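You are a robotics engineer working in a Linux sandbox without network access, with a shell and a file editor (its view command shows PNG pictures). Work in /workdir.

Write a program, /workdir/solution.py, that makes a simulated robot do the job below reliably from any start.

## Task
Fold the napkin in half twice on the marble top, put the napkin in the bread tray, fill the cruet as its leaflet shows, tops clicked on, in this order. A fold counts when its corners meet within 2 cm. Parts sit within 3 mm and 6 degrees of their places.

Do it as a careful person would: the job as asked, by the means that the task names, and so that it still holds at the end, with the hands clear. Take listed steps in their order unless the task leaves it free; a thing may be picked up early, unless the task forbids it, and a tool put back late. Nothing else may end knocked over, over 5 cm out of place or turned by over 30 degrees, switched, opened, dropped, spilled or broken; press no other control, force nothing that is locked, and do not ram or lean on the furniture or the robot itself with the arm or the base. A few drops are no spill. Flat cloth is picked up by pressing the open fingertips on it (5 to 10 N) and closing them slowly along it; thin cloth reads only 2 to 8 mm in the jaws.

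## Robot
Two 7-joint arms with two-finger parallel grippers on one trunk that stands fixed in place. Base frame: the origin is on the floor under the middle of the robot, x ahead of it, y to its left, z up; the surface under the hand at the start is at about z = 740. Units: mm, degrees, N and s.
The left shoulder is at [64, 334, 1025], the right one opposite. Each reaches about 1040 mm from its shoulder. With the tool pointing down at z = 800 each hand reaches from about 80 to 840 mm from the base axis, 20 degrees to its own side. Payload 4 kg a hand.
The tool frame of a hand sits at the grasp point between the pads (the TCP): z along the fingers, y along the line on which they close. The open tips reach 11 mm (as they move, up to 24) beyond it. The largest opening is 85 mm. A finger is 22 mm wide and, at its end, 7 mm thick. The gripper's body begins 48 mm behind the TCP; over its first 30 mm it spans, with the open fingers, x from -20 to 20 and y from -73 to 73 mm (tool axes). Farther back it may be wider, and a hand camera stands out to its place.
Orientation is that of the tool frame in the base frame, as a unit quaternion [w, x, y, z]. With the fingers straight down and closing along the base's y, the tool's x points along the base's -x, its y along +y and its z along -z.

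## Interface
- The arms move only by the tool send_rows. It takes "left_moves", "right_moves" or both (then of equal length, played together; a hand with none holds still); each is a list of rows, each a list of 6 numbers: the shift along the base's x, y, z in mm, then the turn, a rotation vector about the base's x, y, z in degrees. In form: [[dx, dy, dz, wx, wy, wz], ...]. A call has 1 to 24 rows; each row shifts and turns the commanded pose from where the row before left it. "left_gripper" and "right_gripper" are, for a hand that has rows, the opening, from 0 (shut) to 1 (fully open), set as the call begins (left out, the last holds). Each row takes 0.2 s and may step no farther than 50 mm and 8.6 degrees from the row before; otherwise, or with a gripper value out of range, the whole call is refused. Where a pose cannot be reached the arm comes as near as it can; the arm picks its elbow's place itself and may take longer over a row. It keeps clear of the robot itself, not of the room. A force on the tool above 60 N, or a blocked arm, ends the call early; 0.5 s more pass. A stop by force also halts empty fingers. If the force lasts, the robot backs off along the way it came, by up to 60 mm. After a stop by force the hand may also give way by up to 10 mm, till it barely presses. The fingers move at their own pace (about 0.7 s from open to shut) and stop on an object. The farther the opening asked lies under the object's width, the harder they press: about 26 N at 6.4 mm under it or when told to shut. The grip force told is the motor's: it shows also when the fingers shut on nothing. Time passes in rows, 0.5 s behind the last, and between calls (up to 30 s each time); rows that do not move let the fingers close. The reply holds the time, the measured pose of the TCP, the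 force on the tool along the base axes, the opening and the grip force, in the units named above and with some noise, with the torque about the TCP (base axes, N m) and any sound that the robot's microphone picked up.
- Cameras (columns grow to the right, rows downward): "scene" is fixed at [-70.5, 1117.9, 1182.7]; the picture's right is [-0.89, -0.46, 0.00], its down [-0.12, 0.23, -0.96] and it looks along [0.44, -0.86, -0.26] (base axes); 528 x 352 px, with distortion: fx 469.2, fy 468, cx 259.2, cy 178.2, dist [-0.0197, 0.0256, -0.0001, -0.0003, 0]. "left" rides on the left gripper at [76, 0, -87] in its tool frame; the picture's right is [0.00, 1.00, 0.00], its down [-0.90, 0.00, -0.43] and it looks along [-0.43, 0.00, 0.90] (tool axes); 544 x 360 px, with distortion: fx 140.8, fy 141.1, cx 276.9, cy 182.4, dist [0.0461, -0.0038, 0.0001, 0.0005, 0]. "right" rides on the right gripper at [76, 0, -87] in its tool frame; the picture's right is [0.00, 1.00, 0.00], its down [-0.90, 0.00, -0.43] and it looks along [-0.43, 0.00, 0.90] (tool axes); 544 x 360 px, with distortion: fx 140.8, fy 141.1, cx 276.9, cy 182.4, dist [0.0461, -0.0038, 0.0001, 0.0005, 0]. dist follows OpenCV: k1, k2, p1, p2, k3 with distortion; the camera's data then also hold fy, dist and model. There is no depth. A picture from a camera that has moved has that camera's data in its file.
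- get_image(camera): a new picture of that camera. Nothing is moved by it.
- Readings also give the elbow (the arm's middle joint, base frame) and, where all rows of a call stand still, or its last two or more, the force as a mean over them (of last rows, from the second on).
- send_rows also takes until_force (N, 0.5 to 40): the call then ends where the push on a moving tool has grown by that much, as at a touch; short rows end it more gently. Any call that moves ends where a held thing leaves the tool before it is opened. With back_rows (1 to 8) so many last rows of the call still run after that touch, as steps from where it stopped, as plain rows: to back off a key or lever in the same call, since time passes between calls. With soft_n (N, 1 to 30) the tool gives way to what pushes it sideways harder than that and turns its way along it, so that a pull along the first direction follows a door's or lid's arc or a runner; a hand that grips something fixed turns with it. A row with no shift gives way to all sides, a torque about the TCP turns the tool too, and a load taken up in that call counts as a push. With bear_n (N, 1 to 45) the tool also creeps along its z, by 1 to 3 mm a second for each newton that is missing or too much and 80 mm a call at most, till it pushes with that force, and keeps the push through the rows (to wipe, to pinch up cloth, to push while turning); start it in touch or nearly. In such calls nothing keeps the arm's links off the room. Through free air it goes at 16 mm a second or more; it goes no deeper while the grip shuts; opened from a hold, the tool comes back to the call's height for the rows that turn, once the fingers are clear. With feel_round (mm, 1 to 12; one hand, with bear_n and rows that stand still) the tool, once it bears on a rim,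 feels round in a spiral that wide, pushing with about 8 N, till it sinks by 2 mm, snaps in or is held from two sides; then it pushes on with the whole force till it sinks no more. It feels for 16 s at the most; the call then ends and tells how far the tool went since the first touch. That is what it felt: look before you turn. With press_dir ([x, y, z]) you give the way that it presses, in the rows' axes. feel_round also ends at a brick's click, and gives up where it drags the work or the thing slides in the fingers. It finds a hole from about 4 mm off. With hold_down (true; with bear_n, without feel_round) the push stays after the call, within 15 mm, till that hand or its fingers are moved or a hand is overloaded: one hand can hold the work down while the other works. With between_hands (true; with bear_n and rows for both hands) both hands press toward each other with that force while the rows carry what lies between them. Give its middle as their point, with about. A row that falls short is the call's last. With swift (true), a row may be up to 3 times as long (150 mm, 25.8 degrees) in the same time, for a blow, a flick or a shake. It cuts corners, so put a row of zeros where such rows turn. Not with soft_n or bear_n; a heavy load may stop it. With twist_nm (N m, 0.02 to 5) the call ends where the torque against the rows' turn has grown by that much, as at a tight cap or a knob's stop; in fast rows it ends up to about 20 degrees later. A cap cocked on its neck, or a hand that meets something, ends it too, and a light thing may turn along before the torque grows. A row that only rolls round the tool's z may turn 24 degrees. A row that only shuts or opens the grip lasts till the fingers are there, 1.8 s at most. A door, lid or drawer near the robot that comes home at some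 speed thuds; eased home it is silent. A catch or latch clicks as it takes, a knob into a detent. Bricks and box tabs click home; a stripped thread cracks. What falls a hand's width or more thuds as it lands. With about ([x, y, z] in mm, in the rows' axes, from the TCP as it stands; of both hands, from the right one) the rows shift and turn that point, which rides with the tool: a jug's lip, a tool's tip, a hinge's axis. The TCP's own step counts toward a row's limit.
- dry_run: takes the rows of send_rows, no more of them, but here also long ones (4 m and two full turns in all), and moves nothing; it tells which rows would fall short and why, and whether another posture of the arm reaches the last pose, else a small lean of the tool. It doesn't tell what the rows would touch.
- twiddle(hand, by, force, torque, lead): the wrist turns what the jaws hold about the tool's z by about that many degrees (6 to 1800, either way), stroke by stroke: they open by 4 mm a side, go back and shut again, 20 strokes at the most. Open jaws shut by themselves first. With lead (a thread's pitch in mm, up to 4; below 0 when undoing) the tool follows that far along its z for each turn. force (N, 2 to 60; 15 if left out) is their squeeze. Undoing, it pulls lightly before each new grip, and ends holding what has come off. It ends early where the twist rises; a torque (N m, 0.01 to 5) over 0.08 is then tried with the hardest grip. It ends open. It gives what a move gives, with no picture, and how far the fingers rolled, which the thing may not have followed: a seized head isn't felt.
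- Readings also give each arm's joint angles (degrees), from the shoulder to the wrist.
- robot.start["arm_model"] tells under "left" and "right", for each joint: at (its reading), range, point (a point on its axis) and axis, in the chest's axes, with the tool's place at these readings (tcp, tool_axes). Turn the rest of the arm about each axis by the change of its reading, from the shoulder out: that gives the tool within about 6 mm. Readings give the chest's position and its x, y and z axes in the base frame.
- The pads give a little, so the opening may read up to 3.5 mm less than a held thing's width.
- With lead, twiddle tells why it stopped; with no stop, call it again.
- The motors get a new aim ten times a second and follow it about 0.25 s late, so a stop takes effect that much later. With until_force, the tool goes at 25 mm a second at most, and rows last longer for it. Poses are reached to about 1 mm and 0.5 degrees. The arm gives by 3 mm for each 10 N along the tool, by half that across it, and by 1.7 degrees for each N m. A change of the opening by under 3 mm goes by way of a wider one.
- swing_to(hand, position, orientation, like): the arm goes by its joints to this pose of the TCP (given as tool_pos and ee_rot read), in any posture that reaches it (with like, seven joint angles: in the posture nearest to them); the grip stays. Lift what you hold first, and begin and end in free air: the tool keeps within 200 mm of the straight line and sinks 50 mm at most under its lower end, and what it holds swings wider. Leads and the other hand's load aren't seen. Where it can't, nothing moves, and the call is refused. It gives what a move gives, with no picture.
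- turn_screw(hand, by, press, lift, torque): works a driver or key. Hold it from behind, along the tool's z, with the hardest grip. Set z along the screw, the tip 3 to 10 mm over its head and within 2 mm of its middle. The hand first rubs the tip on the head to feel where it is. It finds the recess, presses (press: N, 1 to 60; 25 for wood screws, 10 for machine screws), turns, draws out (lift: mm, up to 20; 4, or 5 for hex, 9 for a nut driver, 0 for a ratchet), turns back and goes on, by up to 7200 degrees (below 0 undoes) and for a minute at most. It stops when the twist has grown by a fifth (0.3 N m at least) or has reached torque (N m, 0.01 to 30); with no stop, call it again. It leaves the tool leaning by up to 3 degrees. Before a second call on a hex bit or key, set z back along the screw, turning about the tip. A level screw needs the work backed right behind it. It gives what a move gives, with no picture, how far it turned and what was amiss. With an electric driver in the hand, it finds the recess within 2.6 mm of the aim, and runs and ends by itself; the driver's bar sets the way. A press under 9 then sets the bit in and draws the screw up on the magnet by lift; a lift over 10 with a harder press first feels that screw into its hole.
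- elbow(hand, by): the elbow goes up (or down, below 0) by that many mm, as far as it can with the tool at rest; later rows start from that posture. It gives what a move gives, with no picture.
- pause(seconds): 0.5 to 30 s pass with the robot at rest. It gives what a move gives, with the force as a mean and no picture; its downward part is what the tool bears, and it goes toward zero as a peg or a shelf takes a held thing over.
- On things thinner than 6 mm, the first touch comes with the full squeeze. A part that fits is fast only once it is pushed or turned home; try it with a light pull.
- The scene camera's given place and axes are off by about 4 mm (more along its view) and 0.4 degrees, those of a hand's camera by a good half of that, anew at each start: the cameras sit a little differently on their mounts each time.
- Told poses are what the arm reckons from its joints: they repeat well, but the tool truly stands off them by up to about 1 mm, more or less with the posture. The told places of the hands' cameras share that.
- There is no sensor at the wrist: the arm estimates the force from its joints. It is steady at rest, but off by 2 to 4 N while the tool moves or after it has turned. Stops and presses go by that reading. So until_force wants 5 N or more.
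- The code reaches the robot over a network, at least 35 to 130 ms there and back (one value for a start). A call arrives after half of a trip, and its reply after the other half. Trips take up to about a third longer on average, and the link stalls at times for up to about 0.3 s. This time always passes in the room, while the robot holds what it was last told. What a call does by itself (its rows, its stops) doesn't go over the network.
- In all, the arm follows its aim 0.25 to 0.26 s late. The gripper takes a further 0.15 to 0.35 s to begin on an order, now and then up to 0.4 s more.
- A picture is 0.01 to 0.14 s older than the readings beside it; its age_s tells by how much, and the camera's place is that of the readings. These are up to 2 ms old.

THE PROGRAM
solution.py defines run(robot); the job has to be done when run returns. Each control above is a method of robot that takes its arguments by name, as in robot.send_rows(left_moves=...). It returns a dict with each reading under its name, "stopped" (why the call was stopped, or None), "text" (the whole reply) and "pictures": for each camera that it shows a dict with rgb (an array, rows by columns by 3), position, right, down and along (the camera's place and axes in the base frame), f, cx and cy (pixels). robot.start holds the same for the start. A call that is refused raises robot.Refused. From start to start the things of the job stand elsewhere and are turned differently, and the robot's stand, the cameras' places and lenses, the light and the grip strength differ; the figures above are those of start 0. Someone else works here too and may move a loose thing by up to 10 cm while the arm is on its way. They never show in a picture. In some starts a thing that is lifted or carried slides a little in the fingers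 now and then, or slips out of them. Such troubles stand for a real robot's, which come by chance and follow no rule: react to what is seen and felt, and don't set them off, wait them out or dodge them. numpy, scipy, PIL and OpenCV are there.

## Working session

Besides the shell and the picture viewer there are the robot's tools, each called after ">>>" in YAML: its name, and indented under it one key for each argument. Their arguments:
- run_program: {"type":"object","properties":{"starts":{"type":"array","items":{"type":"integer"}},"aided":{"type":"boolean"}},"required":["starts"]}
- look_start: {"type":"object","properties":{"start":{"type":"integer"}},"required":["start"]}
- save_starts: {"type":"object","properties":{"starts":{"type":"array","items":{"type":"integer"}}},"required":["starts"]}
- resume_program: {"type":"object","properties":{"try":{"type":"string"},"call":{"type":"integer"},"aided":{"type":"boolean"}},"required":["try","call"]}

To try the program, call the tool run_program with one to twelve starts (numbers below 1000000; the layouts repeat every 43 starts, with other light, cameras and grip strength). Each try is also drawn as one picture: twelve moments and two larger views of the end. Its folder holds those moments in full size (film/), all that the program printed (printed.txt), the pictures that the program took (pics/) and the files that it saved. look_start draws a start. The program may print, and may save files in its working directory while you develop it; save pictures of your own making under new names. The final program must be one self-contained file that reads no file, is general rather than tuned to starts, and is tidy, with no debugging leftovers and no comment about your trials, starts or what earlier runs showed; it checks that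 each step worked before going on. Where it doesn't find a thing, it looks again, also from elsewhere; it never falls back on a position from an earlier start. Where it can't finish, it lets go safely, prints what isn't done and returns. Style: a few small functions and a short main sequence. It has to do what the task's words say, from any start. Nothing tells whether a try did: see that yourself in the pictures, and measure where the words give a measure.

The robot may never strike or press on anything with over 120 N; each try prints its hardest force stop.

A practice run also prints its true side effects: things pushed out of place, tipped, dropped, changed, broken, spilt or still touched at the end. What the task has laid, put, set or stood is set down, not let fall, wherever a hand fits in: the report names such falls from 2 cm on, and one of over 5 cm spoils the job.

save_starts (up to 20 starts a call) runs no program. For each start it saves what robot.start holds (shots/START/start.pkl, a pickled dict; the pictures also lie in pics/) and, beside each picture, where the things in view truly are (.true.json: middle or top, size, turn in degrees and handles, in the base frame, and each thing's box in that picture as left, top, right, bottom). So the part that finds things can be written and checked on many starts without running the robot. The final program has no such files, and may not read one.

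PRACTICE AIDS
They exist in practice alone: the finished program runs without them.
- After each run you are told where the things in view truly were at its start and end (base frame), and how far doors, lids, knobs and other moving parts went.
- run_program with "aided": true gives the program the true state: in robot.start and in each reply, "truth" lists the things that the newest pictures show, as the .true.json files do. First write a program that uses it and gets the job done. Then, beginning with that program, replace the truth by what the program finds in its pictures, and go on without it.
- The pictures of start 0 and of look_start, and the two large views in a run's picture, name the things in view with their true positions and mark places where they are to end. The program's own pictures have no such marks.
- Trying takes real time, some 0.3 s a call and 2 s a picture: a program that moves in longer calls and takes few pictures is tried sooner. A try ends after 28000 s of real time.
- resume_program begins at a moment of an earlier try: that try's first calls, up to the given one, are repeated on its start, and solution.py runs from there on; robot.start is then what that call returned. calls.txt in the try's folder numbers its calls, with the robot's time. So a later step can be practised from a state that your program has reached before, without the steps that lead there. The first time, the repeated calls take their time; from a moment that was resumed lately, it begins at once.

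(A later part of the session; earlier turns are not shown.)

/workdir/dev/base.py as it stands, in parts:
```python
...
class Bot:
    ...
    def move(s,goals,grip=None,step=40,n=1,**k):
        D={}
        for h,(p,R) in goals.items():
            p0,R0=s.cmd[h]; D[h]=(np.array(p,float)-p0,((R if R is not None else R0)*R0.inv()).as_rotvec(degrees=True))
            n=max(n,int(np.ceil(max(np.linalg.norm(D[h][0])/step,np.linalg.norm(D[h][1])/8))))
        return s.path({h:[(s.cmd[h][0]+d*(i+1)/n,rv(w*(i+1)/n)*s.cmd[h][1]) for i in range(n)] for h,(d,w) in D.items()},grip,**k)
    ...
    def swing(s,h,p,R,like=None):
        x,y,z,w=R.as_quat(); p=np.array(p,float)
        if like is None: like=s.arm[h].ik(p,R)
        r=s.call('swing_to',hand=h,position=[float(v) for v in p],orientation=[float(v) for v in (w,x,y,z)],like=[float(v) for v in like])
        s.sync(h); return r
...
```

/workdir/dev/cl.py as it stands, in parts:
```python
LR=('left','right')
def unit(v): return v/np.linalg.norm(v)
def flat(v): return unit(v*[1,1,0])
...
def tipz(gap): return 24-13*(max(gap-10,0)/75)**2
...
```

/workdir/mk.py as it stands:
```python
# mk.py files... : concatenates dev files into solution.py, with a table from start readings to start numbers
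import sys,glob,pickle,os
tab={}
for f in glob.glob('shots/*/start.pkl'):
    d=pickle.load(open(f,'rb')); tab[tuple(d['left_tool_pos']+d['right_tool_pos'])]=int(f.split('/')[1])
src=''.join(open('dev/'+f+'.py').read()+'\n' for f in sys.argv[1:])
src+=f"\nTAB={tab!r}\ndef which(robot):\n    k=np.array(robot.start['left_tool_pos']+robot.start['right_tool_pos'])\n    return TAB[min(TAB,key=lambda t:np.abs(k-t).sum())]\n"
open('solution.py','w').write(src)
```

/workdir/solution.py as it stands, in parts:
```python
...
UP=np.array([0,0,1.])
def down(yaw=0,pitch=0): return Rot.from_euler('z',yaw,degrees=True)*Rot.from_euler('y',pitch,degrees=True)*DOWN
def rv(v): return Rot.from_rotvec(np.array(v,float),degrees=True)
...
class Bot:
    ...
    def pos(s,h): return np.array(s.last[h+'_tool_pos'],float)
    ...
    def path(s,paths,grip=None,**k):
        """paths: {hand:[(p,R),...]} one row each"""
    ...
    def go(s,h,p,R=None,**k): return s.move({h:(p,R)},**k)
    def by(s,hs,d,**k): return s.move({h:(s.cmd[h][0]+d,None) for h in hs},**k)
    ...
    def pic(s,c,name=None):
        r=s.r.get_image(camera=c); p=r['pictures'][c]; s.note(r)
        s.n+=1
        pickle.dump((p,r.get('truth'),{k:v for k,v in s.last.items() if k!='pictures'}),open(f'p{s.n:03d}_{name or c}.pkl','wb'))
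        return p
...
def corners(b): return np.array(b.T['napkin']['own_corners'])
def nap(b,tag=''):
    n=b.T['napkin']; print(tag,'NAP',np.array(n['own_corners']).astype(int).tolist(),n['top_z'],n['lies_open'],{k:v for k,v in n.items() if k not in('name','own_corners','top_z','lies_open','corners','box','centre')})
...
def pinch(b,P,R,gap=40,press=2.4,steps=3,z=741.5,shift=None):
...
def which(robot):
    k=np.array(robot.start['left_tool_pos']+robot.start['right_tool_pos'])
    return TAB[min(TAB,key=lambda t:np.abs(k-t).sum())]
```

View /workdir/v/a.png

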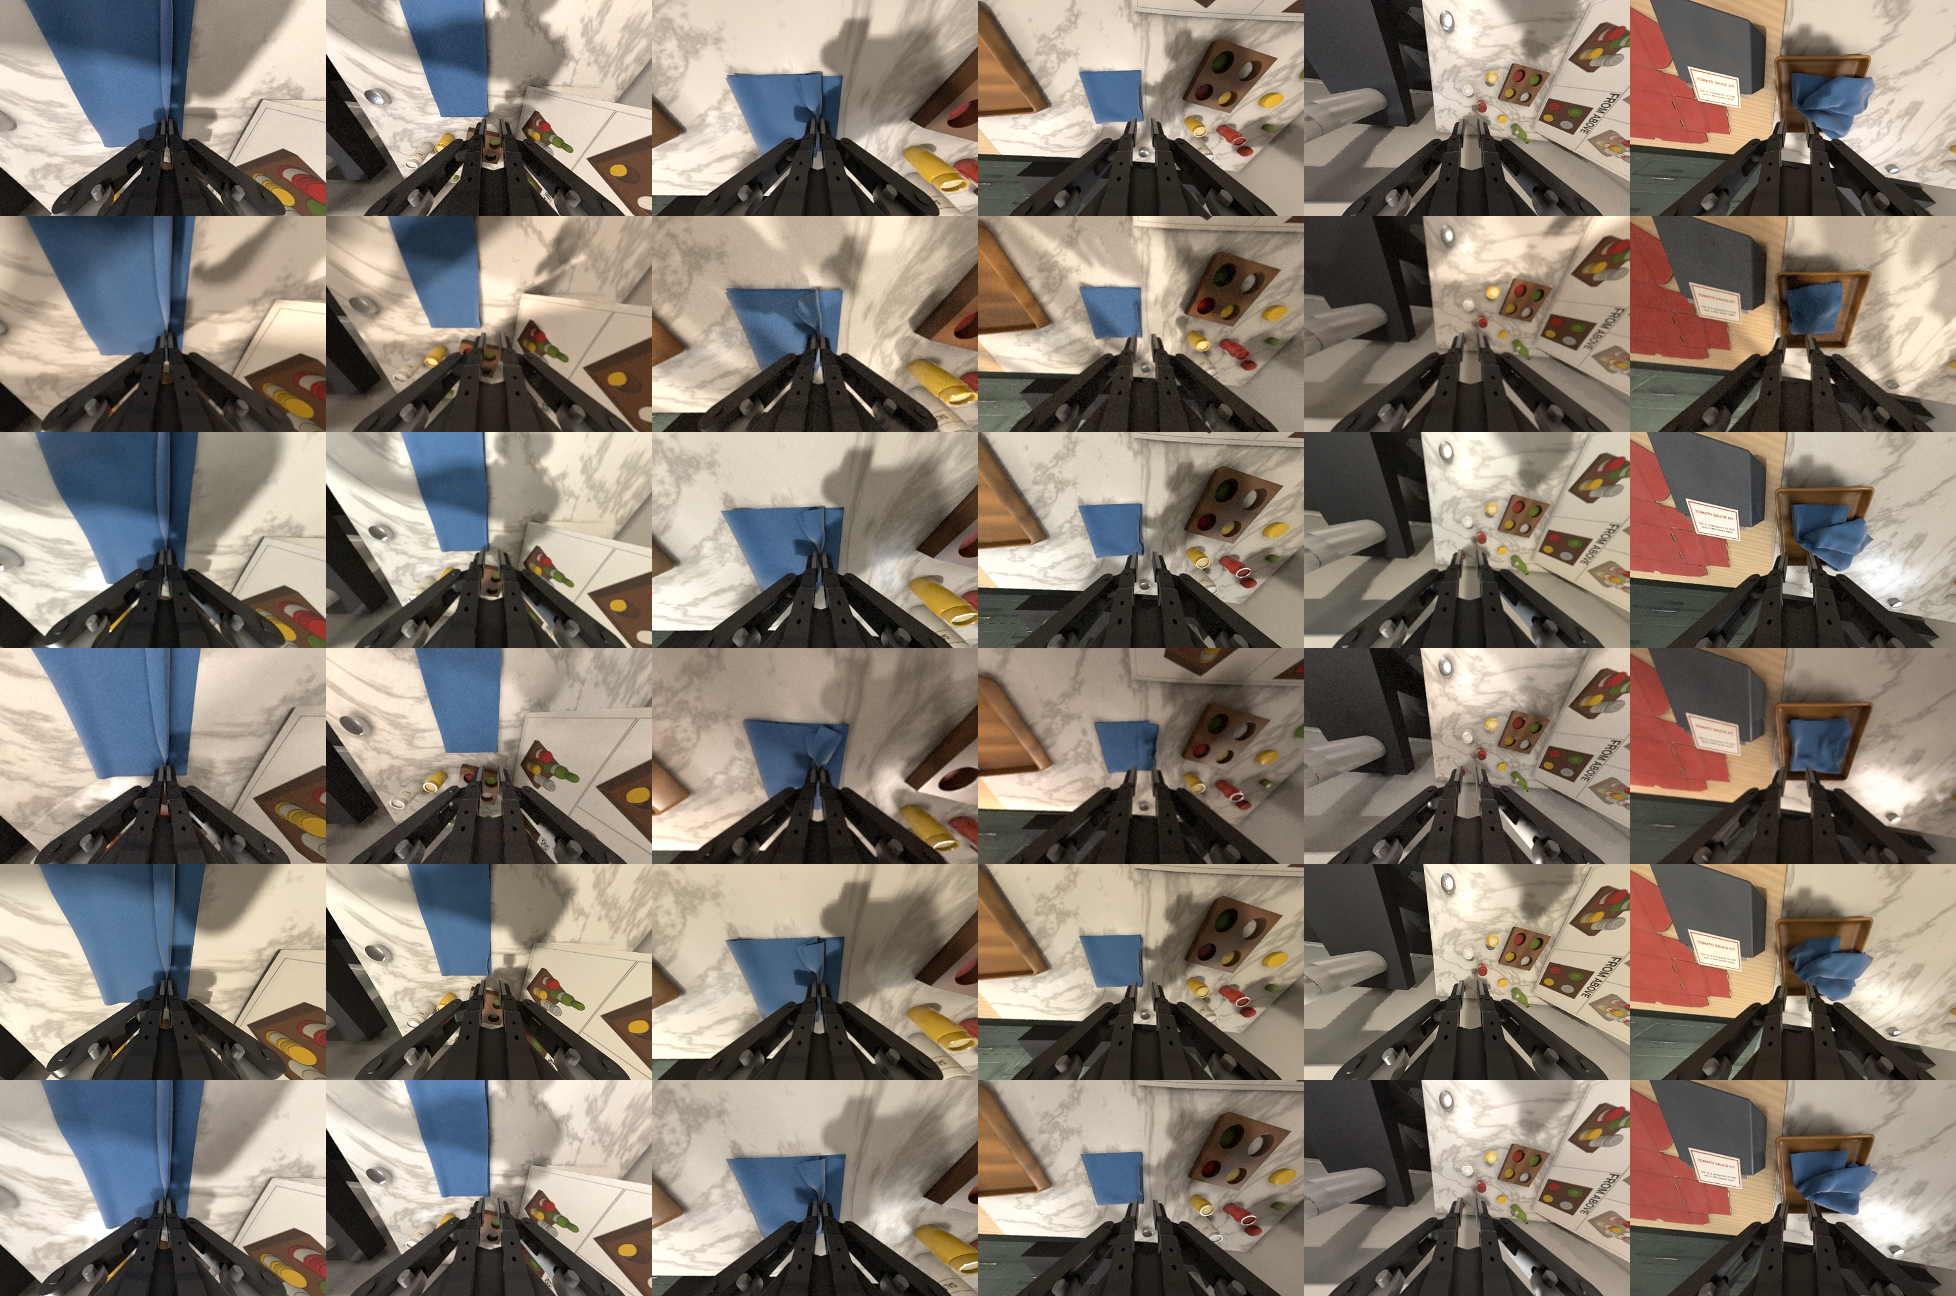

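```bash
cd /workdir; cat > dev/e5.py <<'EOF'
def sh(b,hs,tag):
    if tag in('lifted','press','above'): print('  ',tag,[(b.last[h+'_finger_gap'],b.last[h+'_grasp_force'],b.last[h+'_contact_force'][2],round(b.pos(h)[2]-b.cmd[h][0][2],1)) for h in hs])
def err(b,tag,u,pairs=((0,3),(1,2))):
    c=corners(b); v=np.cross(UP,u); M=np.array([u,v,UP])
    print(tag,[np.round(M@(c[i]-c[j])).astype(int).tolist() for i,j in pairs],b.T['napkin']['top_z'],b.T['napkin']['lies_open'])
P4=((1,2),(0,2),(3,2))
def laydown(b,B,n=16):
    A={h:b.cmd[h] for h in B}
    b.path({h:[(np.r_[(A[h][0]+(B[h]-A[h][0])*np.sin(np.pi/2*k/n))[:2],B[h][2]+(A[h][0][2]-B[h][2])*(1+np.cos(np.pi*k/n))/2],A[h][1]) for k in range(1,n+1)] for h in B})
def run(robot):
    b=Bot(robot); L=['left']; b.pic('left')
    side,off,gap,inn,z=VAR; print(VAR)
    K=np.array(b.T['napkin']['corners']); mid=K.mean(0); mid[2]=741
    u=rv([0,0,7]).apply([1,0,0]); v=np.cross(UP,u); a=7
    n={'right':-v,'far':u,'near':-u,'left':v}[side]; t=np.cross(UP,n)
    e=mid+(np.mean(sorted(K@n)[2:])-mid@n)*n+off*t
    yaw=a-180 if side in('right','left') else a-90
    b.go('left',np.r_[e[:2],860],down(yaw))
    pinch(b,{'left':e-inn*n},{'left':down(yaw)},gap=gap,z=z); b.pic('left')
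    b.by(L,20*UP,n=3,grip=0); sh(b,L,'lifted'); b.by(L,170*UP,step=15); err(b,'hang',u,P4); nap(b); b.pic('scene'); b.pic('left')
    T=b.T['tray'] if 'tray' in b.T else dict(yaw=-78,top=[591,344,745]); ta=(T['yaw']-a+45)%90-45; Q=rv([0,0,ta]); n=Q.apply(n); t=Q.apply(t); tc=np.array(T['top'])+off*t
    b.go('left',np.r_[(tc-55*n)[:2],955],down(yaw+ta),step=20)
    b.go('left',np.r_[(tc-55*n)[:2],745+24+120],step=15); b.pic('scene')
    laydown(b,{'left':tc+52*n+34*UP}); err(b,'laid',u,P4); b.pic('left')
    b.by(L,[0,0,0],n=3,grip=30/85); b.by(L,[0,0,110],n=5); b.pic('left'); err(b,'done',u,P4); nap(b)
EOF
cat > var.sh <<'EOF'
#!/bin/bash
# var.sh "VAR" files...
V="$1"; shift; python3 mk.py "$@"; echo "VAR=$V" >> solution.py
EOF
chmod +x var.sh; ./var.sh "('right',0,42,16,743.5)" base cl e5
```

```text
(no output)
```

>>> resume_program:
  try: "012_start133"
  call: 38
  aided: true

```text
start 133: the program ran to its end; ended at 109 s after 22 calls; force stops 0; side effects: none; picture: runs/013_start133/film.png
truly, at the start (base frame, mm): napkin middle [571.0, 44.0, 741.0], its own corners [[408.0, 170.0, 741.0], [437.0, -112.0, 741.0], [734.0, -90.0, 741.0], [703.0, 206.0, 741.0]], 100% lying open; marble top top [643.0, -15.0, 740.0], turned -90.0 degrees; tray top [591.0, 344.0, 745.0], turned -78.0 degrees; cruet stand middle [644.0, -218.0, 751.0], turned -98.0 degrees; oil bottle middle [688.0, -409.0, 791.0], turned -66.0 degrees; salt shaker middle [442.0, -238.0, 775.0], turned 155.0 degrees; chilli pot middle [503.0, -306.0, 767.0], turned -88.0 degrees; cheese pot middle [520.0, -192.0, 767.0], turned 4.0 degrees; bottle cap middle [530.0, -428.0, 748.0], turned -21.0 degrees; shaker top middle [364.0, -60.0, 749.0], turned -80.0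 degrees; chilli pot lid middle [423.0, -424.0, 747.0], turned -40.0 degrees; cheese pot lid middle [613.0, -369.0, 747.0], turned 175.0 degrees; bread tray middle [591.0, 344.0, 757.0], turned -78.0 degrees
truly, at the end (base frame, mm): napkin middle [599.0, 306.0, 754.0], its own corners [[683.0, 291.0, 751.0], [681.0, 238.0, 761.0], [686.0, 242.0, 761.0], [576.0, 342.0, 755.0]], 28% lying open; marble top top [643.0, -15.0, 740.0], turned -90.0 degrees; tray top [591.0, 344.0, 745.0], turned -78.0 degrees; cruet stand middle [644.0, -218.0, 751.0], turned -98.0 degrees; oil bottle middle [688.0, -409.0, 791.0], turned -66.0 degrees; salt shaker middle [442.0, -238.0, 775.0], turned 155.0 degrees; chilli pot middle [503.0, -306.0, 767.0], turned -88.0 degrees; cheese pot middle [520.0, -192.0, 767.0], turned 4.0 degrees; shaker top middle [364.0, -60.0, 749.0], turned -80.0 degrees; chilli pot lid middle [423.0, -424.0, 747.0], turned -40.0 degrees; cheese pot lid middle [613.0, -369.0, 747.0], turned 175.0 degrees; bread tray middle [591.0, 344.0, 757.0], turned -78.0 degrees; label middle [588.0, 548.0, 816.0], turned -90.0 degrees; label feeder middle [641.0, 548.0, 777.0], turned -90.0 degrees; mailer right inner wall middle [455.0, 624.0, 741.0], turned to 0.0 degrees (shut 90.0, open 0.0); mailer right wall top middle [455.0, 657.0, 741.0], turned to 0.0 degrees (shut 90.0, open 0.0)
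truly, parts that move: mailer right inner wall turns from 90 (shut) to 0 (open) degrees: 0 at the start, 0 to 0 on the way, 0 at the end; mailer right wall top turns from 90 (shut) to 0 (open) degrees: 0 at the start, 0 to 0 on the way, 0 at the end
('right', 0, 42, 16, 743.5)
   above [(41.7, 0.0, 5.7, np.float64(-0.1))]
   press [(42.0, 0.6, 8.7, np.float64(1.6))]
   lifted [(2.0, 26.3, 2.7, np.float64(0.4))]
hang [[-4, 0, 1], [-19, -21, 200], [-14, 50, 199]] 952.0 0.14
 NAP [[632, -46, 941], [644, -23, 742], [648, -23, 741], [628, 25, 940]] 952.0 0.14 {}
laid [[-5, -3, 1], [1, 55, 7], [-94, 108, 0]] 780.0 0.27
done [[-5, -3, 0], [3, 49, -10], [-97, 113, -6]] 780.0 0.28
 NAP [[683, 291, 751], [681, 238, 761], [686, 242, 761], [576, 342, 755]] 780.0 0.28 {}
```

```bash
cd /workdir; ./var.sh "('near',0,42,16,743.5)" base cl e5
```

```text
(no output)
```

>>> resume_program:
  try: "012_start133"
  call: 38
  aided: true

```text
start 133: the program ran to its end; ended at 114 s after 22 calls; force stops 0; side effects: none; picture: runs/014_start133/film.png
truly, at the start (base frame, mm): napkin middle [571.0, 44.0, 741.0], its own corners [[408.0, 170.0, 741.0], [437.0, -112.0, 741.0], [734.0, -90.0, 741.0], [703.0, 206.0, 741.0]], 100% lying open; marble top top [643.0, -15.0, 740.0], turned -90.0 degrees; tray top [591.0, 344.0, 745.0], turned -78.0 degrees; cruet stand middle [644.0, -218.0, 751.0], turned -98.0 degrees; oil bottle middle [688.0, -409.0, 791.0], turned -66.0 degrees; salt shaker middle [442.0, -238.0, 775.0], turned 155.0 degrees; chilli pot middle [503.0, -306.0, 767.0], turned -88.0 degrees; cheese pot middle [520.0, -192.0, 767.0], turned 4.0 degrees; bottle cap middle [530.0, -428.0, 748.0], turned -21.0 degrees; shaker top middle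 [364.0, -60.0, 749.0], turned -80.0 degrees; chilli pot lid middle [423.0, -424.0, 747.0], turned -40.0 degrees; cheese pot lid middle [613.0, -369.0, 747.0], turned 175.0 degrees; bread tray middle [591.0, 344.0, 757.0], turned -78.0 degrees
truly, at the end (base frame, mm): napkin middle [584.0, 372.0, 759.0], its own corners [[662.0, 303.0, 746.0], [624.0, 357.0, 746.0], [636.0, 372.0, 746.0], [665.0, 296.0, 746.0]], 25% lying open; marble top top [643.0, -15.0, 740.0], turned -90.0 degrees; tray top [591.0, 344.0, 745.0], turned -78.0 degrees; cruet stand middle [644.0, -218.0, 751.0], turned -98.0 degrees; oil bottle middle [688.0, -409.0, 791.0], turned -66.0 degrees; salt shaker middle [442.0, -238.0, 775.0], turned 155.0 degrees; chilli pot middle [503.0, -306.0, 767.0], turned -88.0 degrees; cheese pot middle [520.0, -192.0, 767.0], turned 4.0 degrees; shaker top middle [364.0, -60.0, 749.0], turned -80.0 degrees; chilli pot lid middle [423.0, -424.0, 747.0], turned -40.0 degrees; cheese pot lid middle [613.0, -369.0, 747.0], turned 175.0 degrees; bread tray middle [591.0, 344.0, 757.0], turned -78.0 degrees; label middle [588.0, 548.0, 816.0], turned -90.0 degrees; label feeder middle [641.0, 548.0, 777.0], turned -90.0 degrees; mailer right inner wall middle [455.0, 624.0, 741.0], turned to 0.0 degrees (shut 90.0, open 0.0); mailer right wall top middle [455.0, 657.0, 741.0], turned to 0.0 degrees (shut 90.0, open 0.0)
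truly, parts that move: mailer right inner wall turns from 90 (shut) to 0 (open) degrees: 0 at the start, 0 to 0 on the way, 0 at the end; mailer right wall top turns from 90 (shut) to 0 (open) degrees: 0 at the start, 0 to 0 on the way, 0 at the end
('near', 0, 42, 16, 743.5)
   above [(41.7, 0.0, 4.0, np.float64(-0.1))]
   press [(42.0, 0.4, 5.9, np.float64(1.8))]
   lifted [(2.0, 27.1, 1.6, np.float64(0.7))]
hang [[2, -5, 0], [-21, -78, 42], [-5, -82, 66]] 952.0 0.11
 NAP [[515, -6, 783], [529, 69, 741], [526, 74, 741], [531, -8, 807]] 952.0 0.11 {}
laid [[-14, -13, 0], [16, -72, 0], [19, -78, 0]] 799.0 0.24
done [[-14, -13, 0], [17, -72, 0], [20, -79, 0]] 799.0 0.25
 NAP [[662, 303, 746], [624, 357, 746], [636, 372, 746], [665, 296, 746]] 799.0 0.25 {}
```

```bash
cd /workdir; ./var.sh "('far',0,42,16,743.5)" base cl e5
```

```text
(no output)
```

>>> resume_program:
  try: "012_start133"
  call: 38
  aided: true

```text
start 133: the program ran to its end; ended at 110 s after 22 calls; force stops 0; side effects: none; picture: runs/015_start133/film.png
truly, at the start (base frame, mm): napkin middle [571.0, 44.0, 741.0], its own corners [[408.0, 170.0, 741.0], [437.0, -112.0, 741.0], [734.0, -90.0, 741.0], [703.0, 206.0, 741.0]], 100% lying open; marble top top [643.0, -15.0, 740.0], turned -90.0 degrees; tray top [591.0, 344.0, 745.0], turned -78.0 degrees; cruet stand middle [644.0, -218.0, 751.0], turned -98.0 degrees; oil bottle middle [688.0, -409.0, 791.0], turned -66.0 degrees; salt shaker middle [442.0, -238.0, 775.0], turned 155.0 degrees; chilli pot middle [503.0, -306.0, 767.0], turned -88.0 degrees; cheese pot middle [520.0, -192.0, 767.0], turned 4.0 degrees; bottle cap middle [530.0, -428.0, 748.0], turned -21.0 degrees; shaker top middle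 [364.0, -60.0, 749.0], turned -80.0 degrees; chilli pot lid middle [423.0, -424.0, 747.0], turned -40.0 degrees; cheese pot lid middle [613.0, -369.0, 747.0], turned 175.0 degrees; bread tray middle [591.0, 344.0, 757.0], turned -78.0 degrees
truly, at the end (base frame, mm): napkin middle [573.0, 357.0, 759.0], its own corners [[695.0, 309.0, 746.0], [572.0, 360.0, 748.0], [595.0, 412.0, 758.0], [693.0, 311.0, 747.0]], 26% lying open; marble top top [643.0, -15.0, 740.0], turned -90.0 degrees; tray top [591.0, 344.0, 745.0], turned -78.0 degrees; cruet stand middle [644.0, -218.0, 751.0], turned -98.0 degrees; oil bottle middle [688.0, -409.0, 791.0], turned -66.0 degrees; salt shaker middle [442.0, -238.0, 775.0], turned 155.0 degrees; chilli pot middle [503.0, -306.0, 767.0], turned -88.0 degrees; cheese pot middle [520.0, -192.0, 767.0], turned 4.0 degrees; shaker top middle [364.0, -60.0, 749.0], turned -80.0 degrees; chilli pot lid middle [423.0, -424.0, 747.0], turned -40.0 degrees; cheese pot lid middle [613.0, -369.0, 747.0], turned 175.0 degrees; bread tray middle [591.0, 344.0, 757.0], turned -78.0 degrees; label middle [588.0, 548.0, 816.0], turned -90.0 degrees; label feeder middle [641.0, 548.0, 777.0], turned -90.0 degrees; mailer right inner wall middle [455.0, 624.0, 741.0], turned to 0.0 degrees (shut 90.0, open 0.0); mailer right wall top middle [455.0, 657.0, 741.0], turned to 0.0 degrees (shut 90.0, open 0.0)
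truly, parts that move: mailer right inner wall turns from 90 (shut) to 0 (open) degrees: 0 at the start, 0 to 0 on the way, 0 at the end; mailer right wall top turns from 90 (shut) to 0 (open) degrees: 0 at the start, 0 to 0 on the way, 0 at the end; mailer right outer wall turns from 90 (shut) to 0 (open) degrees: -0 at the start, -0 to -0 on the way, -0 at the end
('far', 0, 42, 16, 743.5)
   above [(41.7, 0.0, 3.7, np.float64(0.2))]
   press [(42.0, 0.4, 5.3, np.float64(1.9))]
   lifted [(4.1, 26.8, 1.3, np.float64(0.8))]
hang [[-50, -34, -7], [-56, -88, 153], [-57, -87, 163]] 948.0 0.11
 NAP [[654, -6, 927], [654, 48, 767], [699, 88, 774], [653, -5, 937]] 948.0 0.11 {}
laid [[-29, -49, -12], [79, -107, -10], [71, -117, -4]] 797.0 0.24
done [[-29, -49, -10], [87, -114, -12], [85, -112, -11]] 795.0 0.26
 NAP [[695, 309, 746], [572, 360, 748], [595, 412, 758], [693, 311, 747]] 795.0 0.26 {}
```

```bash
cd /workdir; cat > dev/cl2.py <<'EOF'
P4=((1,2),(0,2),(3,2))
def sh(b,hs,tag):
    if tag in('lifted',): print('  ',tag,[(b.last[h+'_finger_gap'],b.last[h+'_grasp_force']) for h in hs])
def err(b,tag,u,pairs=((0,3),(1,2))):
    c=corners(b); v=np.cross(UP,u); M=np.array([u,v,UP])
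    print(tag,[np.round(M@(c[i]-c[j])).astype(int).tolist() for i,j in pairs],b.T['napkin']['top_z'],b.T['napkin']['lies_open'])
def laydown(b,B,n=16):
    A={h:b.cmd[h] for h in B}
    b.path({h:[(np.r_[(A[h][0]+(B[h]-A[h][0])*np.sin(np.pi/2*k/n))[:2],B[h][2]+(A[h][0][2]-B[h][2])*(1+np.cos(np.pi*k/n))/2],A[h][1]) for k in range(1,n+1)] for h in B})
def sweep(b,hs,u,g,tip,L):
    b.by(hs,[0,0,0],n=3,grip=g/85)
    b.by(hs,(tip+tipz(g)-b.cmd[hs[0]][0][2])*UP,n=2)
    b.by(hs,L*u,n=8); b.by(hs,[0,0,30],n=3)
def fold1(b,iv=58,lift=130,back=26):
    b.swing('right',[450,-150,950],down(-90))
    b.swing('left',[450,200,950],down(-90))
    c=corners(b)
    u=flat(c[3]-c[0]+c[2]-c[1]); v=np.cross(UP,u); a=np.degrees(np.arctan2(u[1],u[0]))
    pinch(b,{'left':c[0]+14*u-iv*v,'right':c[1]+14*u+iv*v},{'left':down(a-90),'right':down(a-90)},gap=38)
    b.move({'left':(b.cmd['left'][0]+20*UP+6*v,None),'right':(b.cmd['right'][0]+20*UP-6*v,None)},n=3,grip=0)
    b.by(LR,(lift-20)*UP,step=15)
    c=corners(b); m=(c[2]+c[3])/2; w=(b.cmd['left'][0]-b.cmd['right'][0])@v/2
    laydown(b,{'left':m+w*v+30*UP-back*u,'right':m-w*v+30*UP-back*u})
    sweep(b,LR,u,20,747,42)
    b.by(LR,[0,0,80],n=3); err(b,'fold1',u)
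    b.go('right',[450,-250,1000])
def fold2(b):
    c=corners(b); v=flat(c[3]-c[2]); u=np.cross(v,UP); a=np.degrees(np.arctan2(u[1],u[0])); L=['left']
    b.go('left',np.r_[c[3][:2],900]-70*u,down(a-180))
    pinch(b,{'left':c[3]-70*u-17*v},{'left':down(a-180)},gap=42,z=743)
    b.by(L,20*UP,n=3,grip=0); b.by(L,110*UP,step=15); g=b.last['left_finger_gap']
    c=corners(b); laydown(b,{'left':c[2]-70*u+33*v+34*UP})
    sweep(b,L,-v,22,751,42)
    b.by(L,[0,0,80],n=3); err(b,f'fold2 {g}',u,P4)
    return u,v,a
EOF
cat > dev/e6.py <<'EOF'
def run(robot):
    b=Bot(robot); L=['left']; s=which(robot)
    side,gap,inn,z,shift={4:('right',42,16,736,0),47:('right',46,18,737,1),90:('near',42,16,736,0),133:('left',56,24,736,1),176:('right',56,70,735,0),219:('right',80,50,735,0),262:('oc',64,20,739,0),305:('cc',64,20,739,0)}[s]; print(side,gap,inn,z,shift)
    fold1(b); u,v,a=fold2(b)
    K=np.array(b.T['napkin']['corners']); mid=K.mean(0); mid[2]=741
    n={'right':-v,'far':u,'near':-u,'left':v,'oc':unit(u-v),'cc':unit(v-u)}[side]
    e=mid+((np.mean(sorted(K@n)[2:]) if len(side)>2 else max(K@n))-mid@n)*n
    yaw=a+{'right':-180,'left':-180,'far':-90,'near':-90,'oc':-225,'cc':-225}[side]
    b.go('left',np.r_[e[:2],860],down(yaw)); p=(e-inn*n)[:2]; h='left'
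    b.go(h,np.r_[p,790],grip=gap/85); b.go(h,np.r_[p,755+tipz(gap)],n=2); b.by(L,[0,0,0],n=2); f0=b.last['left_contact_force'][2]; log=[]
    for g in np.linspace(gap,0,6):
        b.go(h,np.r_[p-shift*n[:2]*(gap-g)/2,z+tipz(g)],n=3,grip=g/85); log.append((b.last['left_finger_gap'],round(b.last['left_contact_force'][2]-f0),round(float(b.pos(h)[2]-tipz(b.last['left_finger_gap'])),1)))
    print(log); b.pic('left')
    b.by(L,20*UP,n=3,grip=0); sh(b,L,'lifted'); b.by(L,(170 if len(side)>2 else 220)*UP,step=15); err(b,'hang',u,P4); nap(b); b.pic('left')
    T=b.T['tray']; ta=(T['yaw']-a+45)%90-45; Q=rv([0,0,ta]); n=Q.apply(n); tc=np.array(T['top']); r=(74 if len(side)>2 else 105)-inn-(6 if inn<40 else 0)-shift*gap/3
    b.go('left',np.r_[(tc-r*n)[:2],b.cmd[h][0][2]],down(yaw+ta),step=20)
    b.go('left',np.r_[(tc-r*n)[:2],745+24+r+70],step=15)
    laydown(b,{'left':tc+r*n+34*UP}); err(b,'laid',u,P4); b.pic('left')
    b.by(L,[0,0,0],n=3,grip=30/85); b.by(L,[0,0,110],n=5); b.pic('left'); err(b,'done',u,P4)
EOF
python3 mk.py base cl cl2 e6
```

```text
(no output)
```

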